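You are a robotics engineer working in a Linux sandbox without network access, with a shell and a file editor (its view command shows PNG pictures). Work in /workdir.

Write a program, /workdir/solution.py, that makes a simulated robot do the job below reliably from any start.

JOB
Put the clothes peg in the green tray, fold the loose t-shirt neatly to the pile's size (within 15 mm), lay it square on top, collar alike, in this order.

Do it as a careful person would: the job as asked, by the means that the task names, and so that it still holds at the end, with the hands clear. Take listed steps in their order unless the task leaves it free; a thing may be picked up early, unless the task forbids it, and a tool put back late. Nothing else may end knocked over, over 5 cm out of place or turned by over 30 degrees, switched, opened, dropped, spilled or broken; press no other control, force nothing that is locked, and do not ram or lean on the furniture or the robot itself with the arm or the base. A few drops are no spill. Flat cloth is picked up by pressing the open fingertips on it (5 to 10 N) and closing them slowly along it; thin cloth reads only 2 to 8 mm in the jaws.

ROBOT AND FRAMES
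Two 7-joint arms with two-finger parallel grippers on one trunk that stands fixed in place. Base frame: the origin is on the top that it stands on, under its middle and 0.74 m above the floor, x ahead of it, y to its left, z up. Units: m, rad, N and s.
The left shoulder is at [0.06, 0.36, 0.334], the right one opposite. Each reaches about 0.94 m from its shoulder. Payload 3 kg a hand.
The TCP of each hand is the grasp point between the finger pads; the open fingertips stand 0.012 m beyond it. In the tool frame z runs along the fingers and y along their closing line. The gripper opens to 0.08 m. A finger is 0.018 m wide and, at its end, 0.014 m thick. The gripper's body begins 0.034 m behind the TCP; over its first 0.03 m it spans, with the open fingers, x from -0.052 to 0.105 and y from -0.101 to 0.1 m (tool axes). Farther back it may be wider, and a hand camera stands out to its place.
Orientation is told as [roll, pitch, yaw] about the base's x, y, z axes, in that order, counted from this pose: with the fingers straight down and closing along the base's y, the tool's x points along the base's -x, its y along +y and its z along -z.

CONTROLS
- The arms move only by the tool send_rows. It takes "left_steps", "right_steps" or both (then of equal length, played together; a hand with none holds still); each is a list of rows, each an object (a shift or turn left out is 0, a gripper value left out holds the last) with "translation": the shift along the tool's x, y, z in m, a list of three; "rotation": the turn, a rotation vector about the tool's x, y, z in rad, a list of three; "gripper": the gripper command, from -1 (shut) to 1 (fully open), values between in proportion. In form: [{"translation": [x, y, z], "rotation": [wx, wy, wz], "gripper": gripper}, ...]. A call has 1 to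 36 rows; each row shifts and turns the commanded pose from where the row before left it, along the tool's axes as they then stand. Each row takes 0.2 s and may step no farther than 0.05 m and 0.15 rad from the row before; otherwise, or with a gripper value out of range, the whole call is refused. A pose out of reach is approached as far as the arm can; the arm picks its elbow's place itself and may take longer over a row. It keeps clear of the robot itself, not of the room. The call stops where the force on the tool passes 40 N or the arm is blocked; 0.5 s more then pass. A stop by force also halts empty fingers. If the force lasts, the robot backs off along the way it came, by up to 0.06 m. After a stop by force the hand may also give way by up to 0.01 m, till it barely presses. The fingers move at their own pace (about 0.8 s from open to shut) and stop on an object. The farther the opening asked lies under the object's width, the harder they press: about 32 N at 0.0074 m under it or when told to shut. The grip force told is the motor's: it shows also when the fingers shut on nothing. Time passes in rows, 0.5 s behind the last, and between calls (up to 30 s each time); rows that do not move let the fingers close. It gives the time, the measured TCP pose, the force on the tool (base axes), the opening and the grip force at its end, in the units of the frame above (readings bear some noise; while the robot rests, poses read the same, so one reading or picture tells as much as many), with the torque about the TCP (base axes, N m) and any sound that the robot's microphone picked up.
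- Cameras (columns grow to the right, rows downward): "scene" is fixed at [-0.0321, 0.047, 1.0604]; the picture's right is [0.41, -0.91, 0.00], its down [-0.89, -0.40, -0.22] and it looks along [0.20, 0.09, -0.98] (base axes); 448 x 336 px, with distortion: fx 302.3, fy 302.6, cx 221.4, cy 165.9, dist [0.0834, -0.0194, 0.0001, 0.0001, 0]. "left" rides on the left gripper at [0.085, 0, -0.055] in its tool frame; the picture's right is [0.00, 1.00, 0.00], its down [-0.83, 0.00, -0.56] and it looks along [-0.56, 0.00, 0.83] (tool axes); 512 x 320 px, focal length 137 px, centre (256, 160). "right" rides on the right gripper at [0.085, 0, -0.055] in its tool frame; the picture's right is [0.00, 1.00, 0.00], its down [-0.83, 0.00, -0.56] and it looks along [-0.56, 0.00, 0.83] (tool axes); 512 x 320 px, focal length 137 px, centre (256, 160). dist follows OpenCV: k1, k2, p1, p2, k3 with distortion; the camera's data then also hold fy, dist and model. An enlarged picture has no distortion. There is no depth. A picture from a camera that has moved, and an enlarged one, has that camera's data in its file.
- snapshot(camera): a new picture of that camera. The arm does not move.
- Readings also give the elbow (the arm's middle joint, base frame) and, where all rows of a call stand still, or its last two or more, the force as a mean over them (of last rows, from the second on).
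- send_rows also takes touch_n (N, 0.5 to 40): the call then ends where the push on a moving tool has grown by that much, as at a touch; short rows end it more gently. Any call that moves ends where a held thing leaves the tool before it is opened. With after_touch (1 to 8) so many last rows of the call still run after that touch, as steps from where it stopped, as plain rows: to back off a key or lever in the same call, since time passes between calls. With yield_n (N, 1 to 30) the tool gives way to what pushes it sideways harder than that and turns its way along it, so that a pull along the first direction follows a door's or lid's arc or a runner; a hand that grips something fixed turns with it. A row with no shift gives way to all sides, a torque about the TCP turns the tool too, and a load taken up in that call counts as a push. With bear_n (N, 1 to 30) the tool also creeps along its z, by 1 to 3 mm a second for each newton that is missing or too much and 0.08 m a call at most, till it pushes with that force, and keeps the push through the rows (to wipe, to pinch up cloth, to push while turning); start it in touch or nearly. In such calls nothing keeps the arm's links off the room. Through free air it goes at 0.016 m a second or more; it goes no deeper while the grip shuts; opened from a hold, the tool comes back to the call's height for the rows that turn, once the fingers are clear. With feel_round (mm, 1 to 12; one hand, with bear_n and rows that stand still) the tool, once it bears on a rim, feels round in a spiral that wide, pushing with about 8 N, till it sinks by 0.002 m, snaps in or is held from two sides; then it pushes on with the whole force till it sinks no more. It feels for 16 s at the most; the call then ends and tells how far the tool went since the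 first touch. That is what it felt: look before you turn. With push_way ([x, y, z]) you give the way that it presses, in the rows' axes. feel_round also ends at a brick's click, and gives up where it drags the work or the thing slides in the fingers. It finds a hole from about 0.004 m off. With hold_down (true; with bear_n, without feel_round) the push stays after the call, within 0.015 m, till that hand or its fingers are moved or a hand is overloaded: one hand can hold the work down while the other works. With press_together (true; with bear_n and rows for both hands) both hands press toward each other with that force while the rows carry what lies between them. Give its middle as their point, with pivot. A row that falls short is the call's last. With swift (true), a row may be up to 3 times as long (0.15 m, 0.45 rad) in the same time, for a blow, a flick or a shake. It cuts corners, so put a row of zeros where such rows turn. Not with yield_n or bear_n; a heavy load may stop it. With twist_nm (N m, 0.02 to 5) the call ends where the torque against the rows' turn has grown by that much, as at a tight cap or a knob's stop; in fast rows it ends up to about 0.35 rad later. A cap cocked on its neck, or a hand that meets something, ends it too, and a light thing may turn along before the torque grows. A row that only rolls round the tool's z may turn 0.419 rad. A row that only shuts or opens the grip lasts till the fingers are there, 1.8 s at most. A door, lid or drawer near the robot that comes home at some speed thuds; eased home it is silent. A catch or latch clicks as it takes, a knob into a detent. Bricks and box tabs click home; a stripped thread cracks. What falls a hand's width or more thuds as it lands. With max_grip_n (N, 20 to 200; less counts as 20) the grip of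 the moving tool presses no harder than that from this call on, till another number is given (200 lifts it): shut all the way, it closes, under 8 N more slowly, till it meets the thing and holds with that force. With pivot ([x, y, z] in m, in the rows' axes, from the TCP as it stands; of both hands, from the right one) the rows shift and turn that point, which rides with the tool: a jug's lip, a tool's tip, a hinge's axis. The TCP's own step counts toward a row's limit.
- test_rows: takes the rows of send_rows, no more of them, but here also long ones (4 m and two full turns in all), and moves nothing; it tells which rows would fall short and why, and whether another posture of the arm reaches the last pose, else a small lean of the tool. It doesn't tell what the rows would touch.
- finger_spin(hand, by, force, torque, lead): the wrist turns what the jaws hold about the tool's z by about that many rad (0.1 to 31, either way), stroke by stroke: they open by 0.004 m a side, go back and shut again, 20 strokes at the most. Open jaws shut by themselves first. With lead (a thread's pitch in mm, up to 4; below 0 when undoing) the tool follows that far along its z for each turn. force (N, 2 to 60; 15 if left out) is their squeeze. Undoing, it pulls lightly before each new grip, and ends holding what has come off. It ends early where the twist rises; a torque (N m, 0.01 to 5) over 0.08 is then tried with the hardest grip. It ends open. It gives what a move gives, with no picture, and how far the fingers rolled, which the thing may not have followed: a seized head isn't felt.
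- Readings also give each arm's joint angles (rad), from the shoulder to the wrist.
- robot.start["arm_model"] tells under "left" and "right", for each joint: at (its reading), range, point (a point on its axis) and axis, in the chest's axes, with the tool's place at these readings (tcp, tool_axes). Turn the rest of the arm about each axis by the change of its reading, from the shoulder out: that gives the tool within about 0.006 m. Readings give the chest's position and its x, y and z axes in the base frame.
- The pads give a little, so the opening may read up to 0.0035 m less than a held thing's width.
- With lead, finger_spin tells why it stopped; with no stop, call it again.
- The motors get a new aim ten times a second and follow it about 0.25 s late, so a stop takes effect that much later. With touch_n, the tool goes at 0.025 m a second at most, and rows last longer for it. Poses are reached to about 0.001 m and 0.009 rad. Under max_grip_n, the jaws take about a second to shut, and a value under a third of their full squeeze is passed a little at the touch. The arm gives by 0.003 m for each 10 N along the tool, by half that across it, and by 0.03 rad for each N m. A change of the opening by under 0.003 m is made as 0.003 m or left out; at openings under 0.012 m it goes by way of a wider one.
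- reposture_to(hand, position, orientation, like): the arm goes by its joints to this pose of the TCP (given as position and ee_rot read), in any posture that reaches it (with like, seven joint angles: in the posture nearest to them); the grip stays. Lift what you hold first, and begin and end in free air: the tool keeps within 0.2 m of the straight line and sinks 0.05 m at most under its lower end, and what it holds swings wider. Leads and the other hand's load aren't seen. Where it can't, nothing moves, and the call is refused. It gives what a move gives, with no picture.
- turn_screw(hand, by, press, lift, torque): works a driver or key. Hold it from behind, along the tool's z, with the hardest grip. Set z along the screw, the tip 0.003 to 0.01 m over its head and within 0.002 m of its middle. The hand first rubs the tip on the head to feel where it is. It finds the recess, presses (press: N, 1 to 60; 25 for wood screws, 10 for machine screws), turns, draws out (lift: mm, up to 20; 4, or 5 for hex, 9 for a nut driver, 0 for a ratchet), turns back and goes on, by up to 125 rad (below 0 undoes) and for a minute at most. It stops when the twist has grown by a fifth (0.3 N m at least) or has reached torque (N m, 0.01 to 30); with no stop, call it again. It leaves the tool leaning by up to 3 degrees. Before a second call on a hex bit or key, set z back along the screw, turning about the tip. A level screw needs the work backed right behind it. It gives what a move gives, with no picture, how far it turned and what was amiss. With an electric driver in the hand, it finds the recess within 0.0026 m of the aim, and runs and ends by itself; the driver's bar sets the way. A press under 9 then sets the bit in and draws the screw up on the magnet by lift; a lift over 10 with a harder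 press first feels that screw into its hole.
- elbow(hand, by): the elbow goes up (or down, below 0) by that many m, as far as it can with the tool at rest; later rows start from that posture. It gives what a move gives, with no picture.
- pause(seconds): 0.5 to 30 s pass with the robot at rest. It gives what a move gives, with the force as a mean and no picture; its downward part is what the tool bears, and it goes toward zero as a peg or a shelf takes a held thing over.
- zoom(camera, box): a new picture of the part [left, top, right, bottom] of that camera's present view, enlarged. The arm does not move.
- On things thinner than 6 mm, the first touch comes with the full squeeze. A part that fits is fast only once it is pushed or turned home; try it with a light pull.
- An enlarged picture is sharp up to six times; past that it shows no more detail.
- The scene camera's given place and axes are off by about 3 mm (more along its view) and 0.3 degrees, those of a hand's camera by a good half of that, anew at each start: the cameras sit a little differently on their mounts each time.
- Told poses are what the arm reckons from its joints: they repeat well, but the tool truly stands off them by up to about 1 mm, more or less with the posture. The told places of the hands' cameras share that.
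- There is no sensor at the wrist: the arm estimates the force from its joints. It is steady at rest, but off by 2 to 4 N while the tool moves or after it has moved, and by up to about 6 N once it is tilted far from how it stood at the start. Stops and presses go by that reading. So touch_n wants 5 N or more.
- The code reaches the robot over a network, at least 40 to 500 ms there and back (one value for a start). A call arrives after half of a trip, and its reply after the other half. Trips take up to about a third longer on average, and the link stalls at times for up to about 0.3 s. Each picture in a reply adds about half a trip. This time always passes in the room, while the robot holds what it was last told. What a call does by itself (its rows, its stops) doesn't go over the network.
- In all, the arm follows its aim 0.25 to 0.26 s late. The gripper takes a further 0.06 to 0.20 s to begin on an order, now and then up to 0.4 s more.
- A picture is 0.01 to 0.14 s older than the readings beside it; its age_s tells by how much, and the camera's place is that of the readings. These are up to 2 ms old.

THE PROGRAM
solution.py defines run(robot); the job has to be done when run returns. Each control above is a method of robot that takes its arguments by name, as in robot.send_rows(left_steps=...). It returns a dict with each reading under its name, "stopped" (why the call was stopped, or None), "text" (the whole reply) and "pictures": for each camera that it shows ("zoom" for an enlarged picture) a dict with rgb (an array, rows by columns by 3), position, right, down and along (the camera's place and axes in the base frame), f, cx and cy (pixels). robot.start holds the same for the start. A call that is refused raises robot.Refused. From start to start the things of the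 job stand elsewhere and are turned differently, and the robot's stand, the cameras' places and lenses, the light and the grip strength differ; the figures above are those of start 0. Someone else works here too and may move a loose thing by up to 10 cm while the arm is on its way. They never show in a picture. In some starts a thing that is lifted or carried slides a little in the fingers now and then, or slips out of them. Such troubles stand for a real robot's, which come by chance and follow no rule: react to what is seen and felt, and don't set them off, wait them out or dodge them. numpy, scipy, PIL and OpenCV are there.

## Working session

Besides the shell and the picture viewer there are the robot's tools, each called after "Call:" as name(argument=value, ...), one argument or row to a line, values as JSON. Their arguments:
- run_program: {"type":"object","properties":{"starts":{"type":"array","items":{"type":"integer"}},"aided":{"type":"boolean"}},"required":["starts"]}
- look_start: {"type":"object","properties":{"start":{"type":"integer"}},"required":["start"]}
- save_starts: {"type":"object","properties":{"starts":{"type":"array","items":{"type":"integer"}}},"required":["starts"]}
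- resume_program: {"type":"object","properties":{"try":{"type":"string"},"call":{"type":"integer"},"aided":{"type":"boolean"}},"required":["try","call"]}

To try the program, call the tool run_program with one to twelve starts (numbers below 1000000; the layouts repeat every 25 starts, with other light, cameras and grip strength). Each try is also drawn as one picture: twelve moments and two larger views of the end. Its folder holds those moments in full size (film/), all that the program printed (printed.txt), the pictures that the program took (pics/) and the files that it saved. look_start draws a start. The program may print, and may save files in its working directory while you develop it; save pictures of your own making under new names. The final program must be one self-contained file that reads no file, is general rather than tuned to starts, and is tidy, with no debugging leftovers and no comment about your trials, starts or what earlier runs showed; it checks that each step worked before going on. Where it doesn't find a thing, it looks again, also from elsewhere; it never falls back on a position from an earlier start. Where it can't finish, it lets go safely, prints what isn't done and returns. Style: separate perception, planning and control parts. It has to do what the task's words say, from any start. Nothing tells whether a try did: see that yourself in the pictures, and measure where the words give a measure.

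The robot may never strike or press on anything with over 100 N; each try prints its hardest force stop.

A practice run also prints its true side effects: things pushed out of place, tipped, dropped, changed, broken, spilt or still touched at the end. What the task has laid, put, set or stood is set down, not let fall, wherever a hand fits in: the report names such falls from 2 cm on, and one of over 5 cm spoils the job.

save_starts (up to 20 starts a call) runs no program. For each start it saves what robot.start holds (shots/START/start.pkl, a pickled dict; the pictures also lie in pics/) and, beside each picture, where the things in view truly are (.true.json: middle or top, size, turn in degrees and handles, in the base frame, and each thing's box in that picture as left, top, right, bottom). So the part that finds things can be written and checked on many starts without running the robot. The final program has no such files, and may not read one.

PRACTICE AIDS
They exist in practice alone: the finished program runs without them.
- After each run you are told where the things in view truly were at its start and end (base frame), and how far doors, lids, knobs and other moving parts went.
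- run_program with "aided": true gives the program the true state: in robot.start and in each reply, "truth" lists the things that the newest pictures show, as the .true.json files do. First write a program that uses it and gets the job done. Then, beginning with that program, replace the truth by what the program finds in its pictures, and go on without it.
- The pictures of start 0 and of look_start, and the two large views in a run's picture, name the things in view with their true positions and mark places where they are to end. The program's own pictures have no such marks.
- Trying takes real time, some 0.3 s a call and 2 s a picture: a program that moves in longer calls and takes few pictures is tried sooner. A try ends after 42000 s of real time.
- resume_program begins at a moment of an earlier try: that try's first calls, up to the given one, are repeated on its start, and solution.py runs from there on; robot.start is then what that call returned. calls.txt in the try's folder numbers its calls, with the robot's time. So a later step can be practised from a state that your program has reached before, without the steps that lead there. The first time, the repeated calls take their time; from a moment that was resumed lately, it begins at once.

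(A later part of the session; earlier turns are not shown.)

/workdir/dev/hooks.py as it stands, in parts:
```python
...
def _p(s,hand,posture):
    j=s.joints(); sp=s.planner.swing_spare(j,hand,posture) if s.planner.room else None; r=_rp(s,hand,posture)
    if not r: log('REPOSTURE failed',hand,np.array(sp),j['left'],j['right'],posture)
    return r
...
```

Call:
run_program(
  starts=[248,249,226,229,240,246,230,244,242,225,243,233],
  aided=true,
)

```text
start 248: the program ran to its end; ended at 322 s after 153 calls; force stops 0; side effects: none; picture: runs/063_start248/film.png
truly, at the start (base frame, m): clothes peg middle [0.176, 0.011, 0.007], turned 108.0 degrees; green tray top [0.518, -0.311, 0.004], turned 36.0 degrees; orange t-shirt middle [0.264, -0.181, 0.022], its own corners (two of the hem, then the upper outer ends) [[0.287, -0.232, 0.003], [0.258, -0.177, 0.002], [0.326, -0.149, 0.001], [0.149, -0.225, 0.002]], the middle of its top edge [0.229, -0.135, 0.002], 22% lying open; folded orange t-shirt middle [0.318, -0.427, 0.031], turned -46.0 degrees; folded orange t-shirt middle [0.332, -0.427, 0.01], turned -49.0 degrees; price sign middle [0.727, -0.22, 0.067], turned -45.0 degrees; green tray middle [0.518, -0.311, 0.014], turned -54.0 degrees
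truly, at the end (base frame, m): clothes peg middle [0.517, -0.311, 0.011], turned 117.0 degrees; green tray top [0.518, -0.311, 0.004], turned 36.0 degrees; orange t-shirt middle [0.264, -0.181, 0.022], its own corners (two of the hem, then the upper outer ends) [[0.287, -0.232, 0.003], [0.258, -0.177, 0.002], [0.326, -0.149, 0.001], [0.149, -0.225, 0.002]], the middle of its top edge [0.229, -0.135, 0.002], 22% lying open; folded orange t-shirt middle [0.318, -0.427, 0.031], turned -46.0 degrees; folded orange t-shirt middle [0.332, -0.427, 0.01], turned -49.0 degrees; green tray middle [0.518, -0.311, 0.014], turned -54.0 degrees

start 249: the program ran to its end; ended at 400 s after 217 calls; force stops 0; side effects: none; picture: runs/063_start249/film.png
truly, at the start (base frame, m): clothes peg middle [0.206, 0.084, 0.007], turned -26.0 degrees; green tray top [0.418, -0.244, 0.004], turned 43.0 degrees; orange t-shirt middle [0.16, -0.132, 0.022], its own corners (two of the hem, then the upper outer ends) [[0.152, -0.187, 0.003], [0.157, -0.126, 0.002], [0.23, -0.139, 0.001], [0.04, -0.106, 0.002]], the middle of its top edge [0.156, -0.075, 0.002], 22% lying open; price sign middle [0.657, -0.15, 0.067], turned -45.0 degrees; folded orange t-shirt middle [0.283, -0.438, 0.031], turned -47.0 degrees; folded orange t-shirt middle [0.297, -0.439, 0.01], turned -50.0 degrees; green tray middle [0.418, -0.244, 0.014], turned -47.0 degrees
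truly, at the end (base frame, m): clothes peg middle [0.416, -0.244, 0.011], turned -46.0 degrees; green tray top [0.418, -0.244, 0.004], turned 43.0 degrees; orange t-shirt middle [0.16, -0.132, 0.022], its own corners (two of the hem, then the upper outer ends) [[0.152, -0.187, 0.003], [0.157, -0.126, 0.002], [0.23, -0.139, 0.001], [0.04, -0.106, 0.002]], the middle of its top edge [0.156, -0.075, 0.002], 22% lying open

start 226: the program ran to its end; ended at 342 s after 154 calls; force stops 0; side effects: none; picture: runs/063_start226/film.png
truly, at the start (base frame, m): clothes peg middle [0.279, 0.037, 0.007], turned 170.0 degrees; green tray top [0.538, -0.342, 0.004], turned 49.0 degrees; orange t-shirt middle [0.324, -0.285, 0.022], its own corners (two of the hem, then the upper outer ends) [[0.347, -0.335, 0.003], [0.318, -0.281, 0.002], [0.385, -0.252, 0.001], [0.208, -0.329, 0.002]], the middle of its top edge [0.288, -0.239, 0.002], 22% lying open; folded orange t-shirt middle [0.447, -0.589, 0.031], turned -27.0 degrees; folded orange t-shirt middle [0.457, -0.58, 0.01], turned -30.0 degrees; green tray middle [0.538, -0.342, 0.014], turned -41.0 degrees; price sign middle [0.798, -0.291, 0.067], turned -45.0 degrees
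truly, at the end (base frame, m): clothes peg middle [0.535, -0.344, 0.011], turned 139.0 degrees; green tray top [0.538, -0.342, 0.004], turned 49.0 degrees; orange t-shirt middle [0.324, -0.285, 0.022], its own corners (two of the hem, then the upper outer ends) [[0.347, -0.335, 0.003], [0.318, -0.281, 0.002], [0.385, -0.252, 0.001], [0.208, -0.329, 0.002]], the middle of its top edge [0.288, -0.239, 0.002], 22% lying open; folded orange t-shirt middle [0.447, -0.589, 0.031], turned -27.0 degrees; folded orange t-shirt middle [0.457, -0.58, 0.01], turned -30.0 degrees; green tray middle [0.538, -0.342, 0.014], turned -41.0 degrees

start 229: the program ran to its end; ended at 363 s after 218 calls; force stops 0; side effects: none; picture: runs/063_start229/film.png
truly, at the start (base frame, m): clothes peg middle [0.284, -0.054, 0.007], turned -136.0 degrees; green tray top [0.638, -0.353, 0.004], turned 19.0 degrees; orange t-shirt middle [0.289, -0.348, 0.022], its own corners (two of the hem, then the upper outer ends) [[0.312, -0.398, 0.003], [0.283, -0.344, 0.002], [0.351, -0.315, 0.001], [0.173, -0.391, 0.002]], the middle of its top edge [0.254, -0.302, 0.002], 22% lying open; folded orange t-shirt middle [0.495, -0.619, 0.031], turned -49.0 degrees; folded orange t-shirt middle [0.51, -0.621, 0.01], turned -51.0 degrees; green tray middle [0.638, -0.353, 0.014], turned -71.0 degrees
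truly, at the end (base frame, m): clothes peg middle [0.639, -0.354, 0.011], turned 83.0 degrees; green tray top [0.638, -0.353, 0.004], turned 19.0 degrees; orange t-shirt middle [0.289, -0.348, 0.022], its own corners (two of the hem, then the upper outer ends) [[0.312, -0.398, 0.003], [0.283, -0.344, 0.002], [0.351, -0.315, 0.001], [0.173, -0.391, 0.002]], the middle of its top edge [0.254, -0.302, 0.002], 22% lying open; folded orange t-shirt middle [0.495, -0.619, 0.031], turned -49.0 degrees; folded orange t-shirt middle [0.51, -0.621, 0.01], turned -51.0 degrees

start 240: the program ran to its end; ended at 301 s after 147 calls; force stops 0; side effects: none; picture: runs/063_start240/film.png
truly, at the start (base frame, m): clothes peg middle [0.102, -0.216, 0.007], turned 77.0 degrees; green tray top [0.606, -0.293, 0.004], turned 49.0 degrees; orange t-shirt middle [0.329, -0.349, 0.022], its own corners (two of the hem, then the upper outer ends) [[0.323, -0.404, 0.003], [0.326, -0.342, 0.002], [0.399, -0.353, 0.001], [0.208, -0.327, 0.002]], the middle of its top edge [0.323, -0.291, 0.002], 22% lying open; green tray middle [0.606, -0.293, 0.014], turned -41.0 degrees; folded orange t-shirt middle [0.446, -0.625, 0.031], turned -40.0 degrees; folded orange t-shirt middle [0.458, -0.618, 0.01], turned -42.0 degrees; price sign middle [0.833, -0.326, 0.067], turned -45.0 degrees
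truly, at the end (base frame, m): clothes peg middle [0.608, -0.297, 0.011], turned 138.0 degrees; green tray top [0.606, -0.293, 0.004], turned 49.0 degrees; orange t-shirt middle [0.329, -0.349, 0.022], its own corners (two of the hem, then the upper outer ends) [[0.323, -0.404, 0.003], [0.326, -0.342, 0.002], [0.399, -0.353, 0.001], [0.208, -0.327, 0.002]], the middle of its top edge [0.323, -0.291, 0.002], 22% lying open; folded orange t-shirt middle [0.446, -0.625, 0.031], turned -40.0 degrees; folded orange t-shirt middle [0.458, -0.618, 0.01], turned -42.0 degrees

start 246: the program ran to its end; ended at 291 s after 145 calls; force stops 0; side effects: none; picture: runs/063_start246/film.png
truly, at the start (base frame, m): clothes peg middle [0.188, -0.034, 0.007], turned 89.0 degrees; green tray top [0.656, -0.362, 0.004], turned 31.0 degrees; orange t-shirt middle [0.36, -0.34, 0.022], its own corners (two of the hem, then the upper outer ends) [[0.338, -0.391, 0.003], [0.359, -0.333, 0.002], [0.426, -0.365, 0.001], [0.251, -0.283, 0.002]], the middle of its top edge [0.372, -0.284, 0.002], 22% lying open; folded orange t-shirt middle [0.475, -0.605, 0.031], turned -59.0 degrees; folded orange t-shirt middle [0.488, -0.608, 0.01], turned -61.0 degrees; green tray middle [0.656, -0.362, 0.014], turned -59.0 degrees
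truly, at the end (base frame, m): clothes peg middle [0.663, -0.361, 0.011], turned -86.0 degrees; green tray top [0.656, -0.362, 0.004], turned 31.0 degrees; orange t-shirt middle [0.36, -0.34, 0.022], its own corners (two of the hem, then the upper outer ends) [[0.338, -0.391, 0.003], [0.359, -0.333, 0.002], [0.426, -0.365, 0.001], [0.251, -0.283, 0.002]], the middle of its top edge [0.372, -0.284, 0.002], 22% lying open; folded orange t-shirt middle [0.475, -0.605, 0.031], turned -59.0 degrees; folded orange t-shirt middle [0.488, -0.608, 0.01], turned -61.0 degrees

start 230: the program ran to its end; ended at 375 s after 155 calls; force stops 0; side effects: none; picture: runs/063_start230/film.png
truly, at the start (base frame, m): clothes peg middle [0.226, -0.018, 0.007], turned -17.0 degrees; green tray top [0.161, 0.589, 0.004], turned -179.0 degrees; orange t-shirt middle [0.403, 0.226, 0.022], its own corners (two of the hem, then the upper outer ends) [[0.437, 0.27, 0.003], [0.402, 0.219, 0.002], [0.346, 0.267, 0.001], [0.494, 0.143, 0.002]], the middle of its top edge [0.378, 0.174, 0.002], 22% lying open; folded orange t-shirt middle [0.473, 0.506, 0.031], turned 91.0 degrees; folded orange t-shirt middle [0.462, 0.514, 0.01], turned 88.0 degrees; green tray middle [0.161, 0.589, 0.014], turned 91.0 degrees
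truly, at the end (base frame, m): clothes peg middle [0.155, 0.591, 0.011], turned 58.0 degrees; green tray top [0.161, 0.589, 0.004], turned -179.0 degrees; orange t-shirt middle [0.403, 0.226, 0.022], its own corners (two of the hem, then the upper outer ends) [[0.437, 0.27, 0.003], [0.402, 0.219, 0.002], [0.346, 0.267, 0.001], [0.494, 0.143, 0.002]], the middle of its top edge [0.378, 0.174, 0.002], 22% lying open; folded orange t-shirt middle [0.473, 0.506, 0.031], turned 91.0 degrees; folded orange t-shirt middle [0.462, 0.514, 0.01], turned 88.0 degrees

start 244: the program ran to its end; ended at 344 s after 148 calls; force stops 0; side effects: none; picture: runs/063_start244/film.png
truly, at the start (base frame, m): clothes peg middle [0.123, 0.193, 0.007], turned -162.0 degrees; green tray top [0.367, 0.478, 0.004], turned 166.0 degrees; orange t-shirt middle [0.397, 0.191, 0.022], its own corners (two of the hem, then the upper outer ends) [[0.451, 0.203, 0.003], [0.391, 0.187, 0.002], [0.379, 0.259, 0.001], [0.414, 0.069, 0.002]], the middle of its top edge [0.344, 0.167, 0.002], 22% lying open; green tray middle [0.367, 0.478, 0.014], turned 76.0 degrees; price sign middle [0.362, 0.727, 0.067], turned 45.0 degrees; folded orange t-shirt middle [0.656, 0.364, 0.031], turned 64.0 degrees; folded orange t-shirt middle [0.647, 0.374, 0.01], turned 61.0 degrees
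truly, at the end (base frame, m): clothes peg middle [0.369, 0.483, 0.011], turned -103.0 degrees; green tray top [0.367, 0.478, 0.004], turned 166.0 degrees; orange t-shirt middle [0.397, 0.191, 0.022], its own corners (two of the hem, then the upper outer ends) [[0.451, 0.203, 0.003], [0.391, 0.187, 0.002], [0.379, 0.259, 0.001], [0.414, 0.069, 0.002]], the middle of its top edge [0.344, 0.167, 0.002], 22% lying open; folded orange t-shirt middle [0.656, 0.364, 0.031], turned 64.0 degrees; folded orange t-shirt middle [0.647, 0.374, 0.01], turned 61.0 degrees

start 242: the program ran to its end; ended at 512 s after 285 calls; force stops 0; side effects: none; picture: runs/063_start242/film.png
truly, at the start (base frame, m): clothes peg middle [0.107, -0.031, 0.007], turned 49.0 degrees; green tray top [0.36, 0.513, 0.004], turned 131.0 degrees; orange t-shirt middle [0.3, 0.244, 0.022], its own corners (two of the hem, then the upper outer ends) [[0.353, 0.228, 0.003], [0.293, 0.242, 0.002], [0.316, 0.312, 0.001], [0.256, 0.128, 0.002]], the middle of its top edge [0.242, 0.248, 0.002], 22% lying open; green tray middle [0.36, 0.513, 0.014], turned 41.0 degrees; folded orange t-shirt middle [0.582, 0.318, 0.031], turned 58.0 degrees; folded orange t-shirt middle [0.572, 0.327, 0.01], turned 55.0 degrees; price sign middle [0.362, 0.727, 0.067], turned 45.0 degrees
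truly, at the end (base frame, m): clothes peg middle [0.361, 0.519, 0.011], turned -109.0 degrees; green tray top [0.362, 0.515, 0.004], turned 131.0 degrees; orange t-shirt middle [0.3, 0.244, 0.022], its own corners (two of the hem, then the upper outer ends) [[0.353, 0.228, 0.003], [0.293, 0.242, 0.002], [0.316, 0.312, 0.001], [0.256, 0.128, 0.002]], the middle of its top edge [0.242, 0.248, 0.002], 22% lying open; folded orange t-shirt middle [0.582, 0.318, 0.031], turned 58.0 degrees; folded orange t-shirt middle [0.572, 0.327, 0.01], turned 55.0 degrees

start 225: the program ran to its end; ended at 371 s after 157 calls; force stops 0; side effects: none; picture: runs/063_start225/film.png
truly, at the start (base frame, m): clothes peg middle [0.101, -0.012, 0.007], turned -30.0 degrees; green tray top [0.377, 0.42, 0.004], turned 111.0 degrees; orange t-shirt middle [0.269, 0.153, 0.022], its own corners (two of the hem, then the upper outer ends) [[0.32, 0.132, 0.003], [0.262, 0.152, 0.002], [0.292, 0.219, 0.001], [0.214, 0.043, 0.002]], the middle of its top edge [0.212, 0.163, 0.002], 22% lying open; folded orange t-shirt middle [0.539, 0.228, 0.031], turned 42.0 degrees; folded orange t-shirt middle [0.54, 0.243, 0.01], turned 39.0 degrees; price sign middle [0.291, 0.657, 0.067], turned 45.0 degrees; green tray middle [0.377, 0.42, 0.014], turned 21.0 degrees
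truly, at the end (base frame, m): clothes peg middle [0.382, 0.421, 0.011], turned 5.0 degrees; green tray top [0.377, 0.42, 0.004], turned 111.0 degrees; orange t-shirt middle [0.269, 0.153, 0.022], its own corners (two of the hem, then the upper outer ends) [[0.32, 0.132, 0.003], [0.262, 0.152, 0.002], [0.292, 0.219, 0.001], [0.214, 0.043, 0.002]], the middle of its top edge [0.212, 0.163, 0.002], 22% lying open; folded orange t-shirt middle [0.539, 0.228, 0.031], turned 42.0 degrees; folded orange t-shirt middle [0.54, 0.243, 0.01], turned 39.0 degrees; green tray middle [0.377, 0.42, 0.014], turned 21.0 degrees

start 243: the program ran to its end; ended at 324 s after 150 calls; force stops 0; side effects: none; picture: runs/063_start243/film.png
truly, at the start (base frame, m): clothes peg middle [0.108, 0.188, 0.007], turned -19.0 degrees; green tray top [0.438, 0.564, 0.004], turned 117.0 degrees; orange t-shirt middle [0.375, 0.156, 0.022], its own corners (two of the hem, then the upper outer ends) [[0.427, 0.176, 0.003], [0.371, 0.15, 0.002], [0.347, 0.22, 0.001], [0.411, 0.038, 0.002]], the middle of its top edge [0.327, 0.124, 0.002], 21% lying open; green tray middle [0.438, 0.564, 0.014], turned 27.0 degrees; price sign middle [0.362, 0.727, 0.067], turned 45.0 degrees; folded orange t-shirt middle [0.594, 0.336, 0.031], turned 25.0 degrees; folded orange t-shirt middle [0.595, 0.346, 0.01], turned 22.0 degrees
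truly, at the end (base frame, m): clothes peg middle [0.434, 0.573, 0.011], turned 19.0 degrees; green tray top [0.436, 0.563, 0.004], turned 117.0 degrees; orange t-shirt middle [0.375, 0.156, 0.022], its own corners (two of the hem, then the upper outer ends) [[0.427, 0.176, 0.003], [0.371, 0.15, 0.002], [0.347, 0.22, 0.001], [0.411, 0.038, 0.002]], the middle of its top edge [0.327, 0.124, 0.002], 21% lying open; folded orange t-shirt middle [0.594, 0.336, 0.031], turned 25.0 degrees; folded orange t-shirt middle [0.595, 0.346, 0.01], turned 22.0 degrees

start 233: the program ran to its end; ended at 300 s after 128 calls; force stops 0; side effects: none; picture: runs/063_start233/film.png
truly, at the start (base frame, m): clothes peg middle [0.093, 0.199, 0.007], turned -95.0 degrees; green tray top [0.373, 0.457, 0.004], turned 166.0 degrees; orange t-shirt middle [0.373, 0.206, 0.022], its own corners (two of the hem, then the upper outer ends) [[0.427, 0.22, 0.003], [0.368, 0.201, 0.002], [0.352, 0.273, 0.001], [0.394, 0.085, 0.001]], the middle of its top edge [0.321, 0.18, 0.002], 22% lying open; green tray middle [0.373, 0.457, 0.014], turned 76.0 degrees; price sign middle [0.362, 0.727, 0.067], turned 45.0 degrees; folded orange t-shirt middle [0.656, 0.36, 0.031], turned 60.0 degrees; folded orange t-shirt middle [0.646, 0.369, 0.01], turned 58.0 degrees
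truly, at the end (base frame, m): clothes peg middle [0.37, 0.458, 0.011], turned -98.0 degrees; green tray top [0.374, 0.457, 0.004], turned 166.0 degrees; orange t-shirt middle [0.373, 0.206, 0.022], its own corners (two of the hem, then the upper outer ends) [[0.427, 0.22, 0.003], [0.368, 0.201, 0.002], [0.352, 0.273, 0.001], [0.394, 0.085, 0.001]], the middle of its top edge [0.321, 0.18, 0.002], 22% lying open; folded orange t-shirt middle [0.656, 0.36, 0.031], turned 60.0 degrees; folded orange t-shirt middle [0.646, 0.369, 0.01], turned 58.0 degrees
```

```bash
cd /workdir/runs; for d in 063_start*; do echo -n "${d##*start}: ref $(grep -c REFUSED $d/log.txt) tr $(grep -c TRANSIT $d/log.txt) stuck $(grep -c STUCK $d/log.txt) peg! $(grep -c '! carry' $d/log.txt); "; done; echo; grep 'REPOSTURE' 063*/log.txt | sed 's/063_start//; s/.log.txt//; s/REPOSTURE failed//; s/  */ /g' | cut -c1-215 | head -40
```

```text
225: ref 0 tr 0 stuck 0 peg! 0; 226: ref 0 tr 0 stuck 0 peg! 0; 229: ref 24 tr 8 stuck 2 peg! 0; 230: ref 0 tr 0 stuck 0 peg! 1; 233: ref 0 tr 0 stuck 0 peg! 0; 240: ref 0 tr 0 stuck 0 peg! 0; 242: ref 64 tr 3 stuck 2 peg! 0; 243: ref 0 tr 0 stuck 0 peg! 0; 244: ref 0 tr 0 stuck 0 peg! 1; 246: ref 4 tr 0 stuck 0 peg! 0; 248: ref 0 tr 4 stuck 0 peg! 0; 249: ref 0 tr 0 stuck 0 peg! 0; 
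229:[66 2m] left [ 0.023 -0.02 ] [ 0.393 -0.723 0.007 2.656 0.003 1.206 -0.005] [-0.791 -0.045 -0.01 2.21 0.005 0.979 -0.005] [ 1.531 0.321 0. 1.22 -0. 1.851 -0. ]
229:[67 2m] left [ 0.028 -0.022] [ 0.972 -0.202 -0.005 1.939 0. 1.527 0.002] [-0.789 -0.047 -0.012 2.211 0.003 0.977 -0.007] [ 1.531 0.321 0. 1.22 -0. 1.851 -0. ]
229:[67 2m] left [ 0.028 -0.022] [ 0.972 -0.202 -0.005 1.939 0. 1.527 0.002] [-0.789 -0.047 -0.012 2.211 0.003 0.977 -0.007] [ 1.531 0.321 0. 1.22 -0. 1.851 -0. ]
229:[68 2m] left [ 0.032 -0.023] [ 1.096 0.063 0.161 1.578 -0.01 1.691 0.01 ] [-0.789 -0.047 -0.012 2.211 0.003 0.977 -0.005] [ 1.531 0.321 0. 1.22 -0. 1.851 -0. ]
229:[69 2m] left [ 0.032 -0.024] [ 1.096 0.063 0.161 1.578 -0.009 1.691 0.01 ] [-1.285 -0.047 -0.017 2.213 -0.002 0.972 -0.005] [ 1.531 0.321 0. 1.22 -0. 1.851 -0. ]
229:[70 2m] left [ 0.04 -0.024] [ 1.272 0.19 0.127 1.403 -0.012 1.768 0.005] [-1.281 -0.047 -0.019 2.213 0. 0.974 -0.005] [ 1.531 0.321 0. 1.22 -0. 1.851 -0. ]
229:[70 2m] left [ 0.04 -0.024] [ 1.272 0.19 0.127 1.403 -0.012 1.768 0.005] [-1.281 -0.047 -0.019 2.213 0. 0.974 -0.005] [ 1.531 0.321 0. 1.22 -0. 1.851 -0. ]
229:[71 2m] left [ 0.042 -0.024] [ 1.316 0.255 0.169 1.316 -0.031 1.806 0.019] [-1.281 -0.047 -0.019 2.213 0. 0.974 -0.005] [ 1.531 0.321 0. 1.22 -0. 1.851 -0. ]
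229:[73 2m] right [ 0.06 -0.02] [ 1.534 0.319 -0.003 1.222 0. 1.85 0. ] [-1.3 0.384 -0.072 1.63 0.031 1.127 -0.084] [-0.8 -0.047 0. 2.212 0. 0.977 0. ]
229:[74 2m] right [ 0.06 -0.02] [ 1.532 0.319 -0.003 1.222 0.002 1.85 0. ] [-1.112 0.168 0.028 1.923 0.003 1.051 -0.037] [-0.8 -0.047 0. 2.212 0. 0.977 0. ]
229:[74 2m] right [ 0.06 -0.02] [ 1.532 0.319 -0.003 1.222 0.002 1.85 0. ] [-1.112 0.168 0.028 1.923 0.003 1.051 -0.037] [-0.8 -0.047 0. 2.212 0. 0.977 0. ]
229:[75 2m] right [ 0.06 -0.02] [ 1.532 0.319 -0.003 1.222 0.002 1.85 0. ] [-1.025 0.061 0.084 2.068 -0.002 1.012 -0.016] [-0.8 -0.047 0. 2.212 0. 0.977 0. ]
229:[76 2m] right [ 0.06 -0.02] [ 1.532 0.318 -0.002 1.223 0.002 1.848 0. ] [-1.035 0.454 -0.045 1.508 0.026 1.185 -0.164] [-0.8 -0.047 0. 2.212 0. 0.977 0. ]
229:[77 2m] right [ 0.06 -0.02] [ 1.532 0.319 -0.002 1.223 0.002 1.85 0. ] [-0.93 0.201 -0.009 1.866 0.007 1.077 -0.075] [-0.8 -0.047 0. 2.212 0. 0.977 0. ]
229:[77 2m] right [ 0.06 -0.02] [ 1.532 0.319 -0.002 1.223 0.002 1.85 0. ] [-0.93 0.201 -0.009 1.866 0.007 1.077 -0.075] [-0.8 -0.047 0. 2.212 0. 0.977 0. ]
229:[78 2m] right [ 0.06 -0.02] [ 1.532 0.319 -0.002 1.223 0.002 1.85 0. ] [-0.885 0.077 0.014 2.042 0.007 1.025 -0.038] [-0.8 -0.047 0. 2.212 0. 0.977 0. ]
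229:[80 2m] left [ 0.022 -0.022] [ 0.389 -0.717 0.007 2.651 0.007 1.211 -0.01 ] [-0.84 -0.049 0.04 2.215 -0.002 0.974 0.003] [ 1.532 0.319 -0.002 1.223 0.002 1.85 0. ]
229:[81 2m] left [ 0.028 -0.023] [ 0.969 -0.197 -0.005 1.936 0.003 1.534 0.002] [-0.841 -0.047 0.04 2.213 0. 0.976 0.002] [ 1.532 0.319 -0.002 1.223 0.002 1.85 0. ]
229:[82 2m] left [ 0.028 -0.023] [ 0.969 -0.199 -0.005 1.937 0.002 1.534 -0.007] [-0.841 -0.047 0.04 2.213 0. 0.976 0.003] [ 1.531 0.321 0. 1.22 -0. 1.851 -0. ]
229:[83 2m] left [ 0.032 -0.024] [ 1.093 0.065 0.162 1.576 -0.005 1.696 0.005] [-0.841 -0.047 0.04 2.213 0. 0.976 0.002] [ 1.531 0.321 0. 1.22 -0. 1.851 -0. ]
229:[143 4m] right [0.046 0.019] [ 0.387 -0.527 0.009 1.894 0.003 1.773 -0.007] [0.888 0.063 0.529 2.34 0. 0.937 1.229] [1.036 0.097 0. 1.939 0. 1.356 0. ]
229:[144 4m] right [0.06 0.019] [ 0.387 -0.527 0.009 1.895 0.003 1.773 -0.007] [0.949 0.084 0.276 2.135 0. 1.15 0.611] [1.036 0.097 0. 1.939 0. 1.356 0. ]
229:[145 4m] right [0.06 0.019] [ 0.387 -0.527 0.009 1.895 0.003 1.772 -0.007] [ 0.834 0.094 0.218 1.955 -0.016 1.342 0.051] [1.036 0.097 0. 1.939 0. 1.356 0. ]
229:[145 4m] right [0.06 0.021] [ 0.387 -0.527 0.009 1.895 0.003 1.772 -0.007] [ 0.834 0.094 0.218 1.955 -0.016 1.342 0.051] [ 0.935 0.096 0.109 1.947 -0.008 1.349 0.025]
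242:[77 3m] left [ 0.053 -0.04 ] [ 0.916 -0.449 0.321 2.665 0.173 0.859 -1.491] [-0.461 -0.047 -0.037 2.213 -0.003 0.974 0. ] [ 1.605 0.413 -0. 1.081 -0. 1.897 -0. ]
242:[78 3m] left [ 0.053 -0.04 ] [ 1.161 -0.014 0.262 1.868 0.084 1.384 -0.74 ] [-0.461 -0.047 -0.037 2.213 -0.003 0.974 0. ] [ 1.605 0.413 -0. 1.081 -0. 1.897 -0. ]
242:[78 3m] left [ 0.053 -0.04 ] [ 1.161 -0.014 0.262 1.868 0.084 1.384 -0.74 ] [-0.461 -0.047 -0.037 2.213 -0.003 0.974 0. ] [ 1.605 0.413 -0. 1.081 -0. 1.897 -0. ]
242:[78 3m] left [ 0.06 -0.037] [ 1.161 -0.014 0.262 1.868 0.084 1.384 -0.74 ] [-0.461 -0.047 -0.037 2.213 -0.003 0.974 0. ] [ 1.383 0.2 0.131 1.474 0.042 1.641 -0.37 ]
242:[79 3m] left [ 0.053 -0.04 ] [ 1.159 -0.016 0.262 1.869 0.086 1.382 -0.744] [-0.51 -0.049 -0.091 2.215 -0.005 0.974 0.005] [ 1.605 0.413 -0. 1.081 -0. 1.897 -0. ]
242:[79 3m] left [ 0.06 -0.028] [ 1.159 -0.016 0.262 1.869 0.086 1.382 -0.744] [-0.51 -0.049 -0.091 2.215 -0.005 0.974 0.005] [ 1.382 0.199 0.131 1.475 0.043 1.64 -0.372]
242:[80 3m] left [ 0.053 -0.044] [ 1.159 -0.016 0.262 1.869 0.086 1.382 -0.744] [-0.96 -0.051 -0.038 2.217 0. 0.974 0.002] [ 1.605 0.413 -0. 1.081 -0. 1.897 -0. ]
242:[81 3m] left [ 0.053 -0.044] [ 1.365 0.201 0.154 1.471 0.037 1.646 -0.37 ] [-0.96 -0.051 -0.038 2.217 -0.002 0.974 0. ] [ 1.605 0.413 -0. 1.081 -0. 1.897 -0. ]
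242:[81 3m] right [ 0.06 -0.028] [ 1.365 0.201 0.154 1.471 0.037 1.646 -0.37 ] [-0.96 -0.051 -0.038 2.217 -0.002 0.974 0. ] [-0.6 -0.046 -0. 2.211 -0. 0.977 -0. ]
242:[81 3m] right [ 0.06 -0.013] [ 1.365 0.201 0.154 1.471 0.037 1.646 -0.37 ] [-0.96 -0.051 -0.038 2.217 -0.002 0.974 0. ] [-0.78 -0.049 -0.019 2.214 -0.001 0.976 -0. ]
242:[82 3m] left [ 0.053 -0.044] [ 1.363 0.201 0.152 1.473 0.038 1.644 -0.372] [-0.96 -0.051 -0.038 2.217 -0.002 0.974 0. ] [ 1.605 0.413 -0. 1.081 -0. 1.897 -0. ]
242:[82 3m] left [ 0.06 -0.034] [ 1.363 0.201 0.152 1.473 0.038 1.644 -0.372] [-0.96 -0.051 -0.038 2.217 -0.002 0.974 0. ] [ 1.484 0.307 0.076 1.277 0.019 1.771 -0.186]
242:[82 3m] right [ 0.06 -0.038] [ 1.363 0.201 0.152 1.473 0.038 1.644 -0.372] [-0.96 -0.051 -0.038 2.217 -0.002 0.974 0. ] [-0.5 -0.047 -0. 2.212 -0. 0.977 0. ]
242:[82 3m] right [ 0.06 -0.018] [ 1.363 0.201 0.152 1.473 0.038 1.644 -0.372] [-0.96 -0.051 -0.038 2.217 -0.002 0.974 0. ] [-0.73 -0.049 -0.019 2.214 -0.001 0.975 0. ]
242:[83 3m] right [ 0.06 -0.029] [ 1.363 0.201 0.154 1.473 0.038 1.644 -0.372] [-1.461 -0.052 -0.04 2.217 0. 0.983 -0.003] [-0.6 -0.046 -0. 2.211 -0. 0.977 -0. ]
242:[84 3m] right [ 0.06 -0.029] [ 1.363 0.201 0.154 1.473 0.038 1.644 -0.372] [-1.19 -0.047 0.136 2.211 0.009 0.983 -0.009] [-0.6 -0.046 -0. 2.211 -0. 0.977 -0. ]
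```

```bash
cd /workdir/runs; grep 'REPOSTURE' 063*/log.txt | sed 's/063_start//; s/.log.txt//; s/REPOSTURE failed//; s/  */ /g' | grep -v '\[ 0.0[0-9]* -0.0[1-4]' | cut -c1-215 | head -14; grep 'TRANSIT\|STUCK' 063*/log.txt | sed 's/063_start//; s/.log.txt//; s/array//g; s/ *//g' | cut -c1-230
```

```text
229:[143 4m] right [0.046 0.019] [ 0.387 -0.527 0.009 1.894 0.003 1.773 -0.007] [0.888 0.063 0.529 2.34 0. 0.937 1.229] [1.036 0.097 0. 1.939 0. 1.356 0. ]
229:[144 4m] right [0.06 0.019] [ 0.387 -0.527 0.009 1.895 0.003 1.773 -0.007] [0.949 0.084 0.276 2.135 0. 1.15 0.611] [1.036 0.097 0. 1.939 0. 1.356 0. ]
229:[145 4m] right [0.06 0.019] [ 0.387 -0.527 0.009 1.895 0.003 1.772 -0.007] [ 0.834 0.094 0.218 1.955 -0.016 1.342 0.051] [1.036 0.097 0. 1.939 0. 1.356 0. ]
229:[145 4m] right [0.06 0.021] [ 0.387 -0.527 0.009 1.895 0.003 1.772 -0.007] [ 0.834 0.094 0.218 1.955 -0.016 1.342 0.051] [ 0.935 0.096 0.109 1.947 -0.008 1.349 0.025]
246:[96 3m] right [0.022 0.021] [ 0.372 -0.524 0.019 1.89 0.009 1.777 -0.012] [ 0.178 -0.168 1.236 2.519 0.429 0.688 0.201] [ 1.038 0.091 -0. 1.947 -0. 1.354 -0. ]
246:[97 3m] right [0.06 0.021] [ 0.372 -0.524 0.019 1.89 0.007 1.777 -0.012] [ 0.557 -0.04 0.667 2.232 0.218 1.023 0.096] [ 1.038 0.091 -0. 1.947 -0. 1.354 -0. ]
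246:[98 3m] right [0.06 0.021] [ 0.372 -0.524 0.019 1.89 0.007 1.777 -0.012] [ 0.485 0.099 0.583 1.963 -0.033 1.335 0.051] [ 1.038 0.091 -0. 1.947 -0. 1.354 -0. ]
246:[98 3m] right [0.06 0.024] [ 0.372 -0.524 0.019 1.89 0.007 1.777 -0.012] [ 0.485 0.099 0.583 1.963 -0.033 1.335 0.051] [ 0.762 0.095 0.291 1.955 -0.017 1.345 0.025]
229:[712m]TRANSIT0.0{'left':([0.126,-0.214,0.481,-0.007,0.232,-1.463]),'right':([0.199,-0.861,0.299,0.001,-0.002,-1.295])}{'right':([0.422,-0.733,0.3,0.,0.,-0.8]),'left':([0.083,-0.23,0.48,-0.,0.25,-1.531])}4
229:[752m]TRANSIT-0.004{'left':([0.084,-0.23,0.48,-0.001,0.249,-1.53]),'right':([0.389,-0.812,0.304,0.004,-0.001,-0.924])}{'right':([0.422,-0.733,0.3,0.,0.,-0.8]),'left':([0.083,-0.23,0.48,-0.,0.25,-1.531])}6
229:[762m]TRANSIT-0.012{'left':([0.083,-0.23,0.48,-0.001,0.247,-1.531]),'right':([0.389,-0.962,0.304,0.005,0.004,-0.921])}{'right':([0.422,-0.733,0.3,0.,0.,-0.8]),'left':([0.083,-0.23,0.48,-0.,0.25,-1.531])}6
229:[762m]TRANSIT-0.02{'left':([0.083,-0.23,0.48,-0.001,0.247,-1.531]),'right':([0.389,-0.962,0.304,0.005,0.004,-0.921])}{'right':([0.422,-0.733,0.3,0.,0.,-0.8]),'left':([0.083,-0.23,0.48,-0.,0.25,-1.531])}6
229:[762m]!STUCK7
229:[832m]TRANSIT0.0{'left':([0.229,-0.148,0.48,-0.005,0.195,-1.251]),'right':([0.421,-0.733,0.299,-0.002,0.,-0.803])}{'left':([0.083,-0.23,0.479,-0.,0.25,-1.531]),'right':([0.422,-0.733,0.3,0.,0.,-0.8])}4
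229:[832m]TRANSIT-0.004{'left':([0.229,-0.148,0.48,-0.005,0.195,-1.251]),'right':([0.421,-0.733,0.299,-0.002,0.,-0.803])}{'left':([0.083,-0.23,0.479,-0.,0.25,-1.531]),'right':([0.422,-0.733,0.3,0.,0.,-0.8])}4
229:[832m]TRANSIT-0.012{'left':([0.229,-0.148,0.48,-0.005,0.195,-1.251]),'right':([0.421,-0.733,0.299,-0.002,0.,-0.803])}{'left':([0.083,-0.23,0.479,-0.,0.25,-1.531]),'right':([0.422,-0.733,0.3,0.,0.,-0.8])}4
229:[832m]TRANSIT-0.02{'left':([0.229,-0.148,0.48,-0.005,0.195,-1.251]),'right':([0.421,-0.733,0.299,-0.002,0.,-0.803])}{'left':([0.083,-0.23,0.479,-0.,0.25,-1.531]),'right':([0.422,-0.733,0.3,0.,0.,-0.8])}4
229:[832m]!STUCK8
242:[753m]TRANSIT0.0{'left':([0.193,-0.014,0.2,0.131,0.001,-2.591]),'right':([0.48,-0.36,0.299,0.001,0.001,0.005])}{'right':([0.58,-0.36,0.3,-0.,0.,-0.]),'left':([0.039,-0.25,0.48,0.,0.25,-1.605])}0
242:[873m]TRANSIT-0.004{'left':([0.187,-0.128,0.406,-0.018,0.123,-1.445]),'right':([0.488,-0.655,0.3,-0.003,-0.001,-0.601])}{'right':([0.58,-0.36,0.3,-0.,0.,-0.]),'left':([0.039,-0.25,0.48,0.,0.25,-1.605])}10
242:[933m]!STUCK10
242:[933m]TRANSIT0.0{'left':([0.124,-0.204,0.452,-0.025,0.183,-1.527]),'right':([0.295,-0.823,0.301,-0.002,0.002,-1.102])}{'left':([0.039,-0.25,0.48,-0.,0.249,-1.605]),'right':([0.58,-0.36,0.3,0.,0.001,-0.])}0
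242:[1083m]!STUCK11
248:[1274m]TRANSIT0.0{'left':([0.423,0.101,0.131,0.239,0.369,-2.243]),'right':([0.217,-0.023,0.131,-0.128,-0.387,0.842])}{'left':([0.571,-0.165,0.189,0.11,0.126,-2.234]),'right':([0.362,-0.281,0.189,0.518,0.024,0.721])}0
248:[1294m]TRANSIT-0.004{'left':([0.421,0.1,0.28,0.239,0.368,-2.245]),'right':([0.167,0.026,0.281,-0.128,-0.386,0.845])}{'left':([0.571,-0.165,0.189,0.11,0.126,-2.234]),'right':([0.362,-0.281,0.189,0.518,0.024,0.721])}0
248:[1294m]TRANSIT-0.012{'left':([0.421,0.1,0.28,0.239,0.368,-2.245]),'right':([0.167,0.026,0.281,-0.128,-0.386,0.845])}{'left':([0.571,-0.165,0.189,0.11,0.126,-2.234]),'right':([0.362,-0.281,0.189,0.518,0.024,0.721])}0
248:[1324m]TRANSIT0.0{'left':([0.571,-0.164,0.187,0.103,0.127,-2.237]),'right':([0.364,-0.282,0.189,0.52,0.025,0.718])}{'right':([0.353,-0.661,0.3,0.,-0.,-0.8]),'left':([0.432,-0.15,0.24,-0.,0.25,-0.941])}0
```

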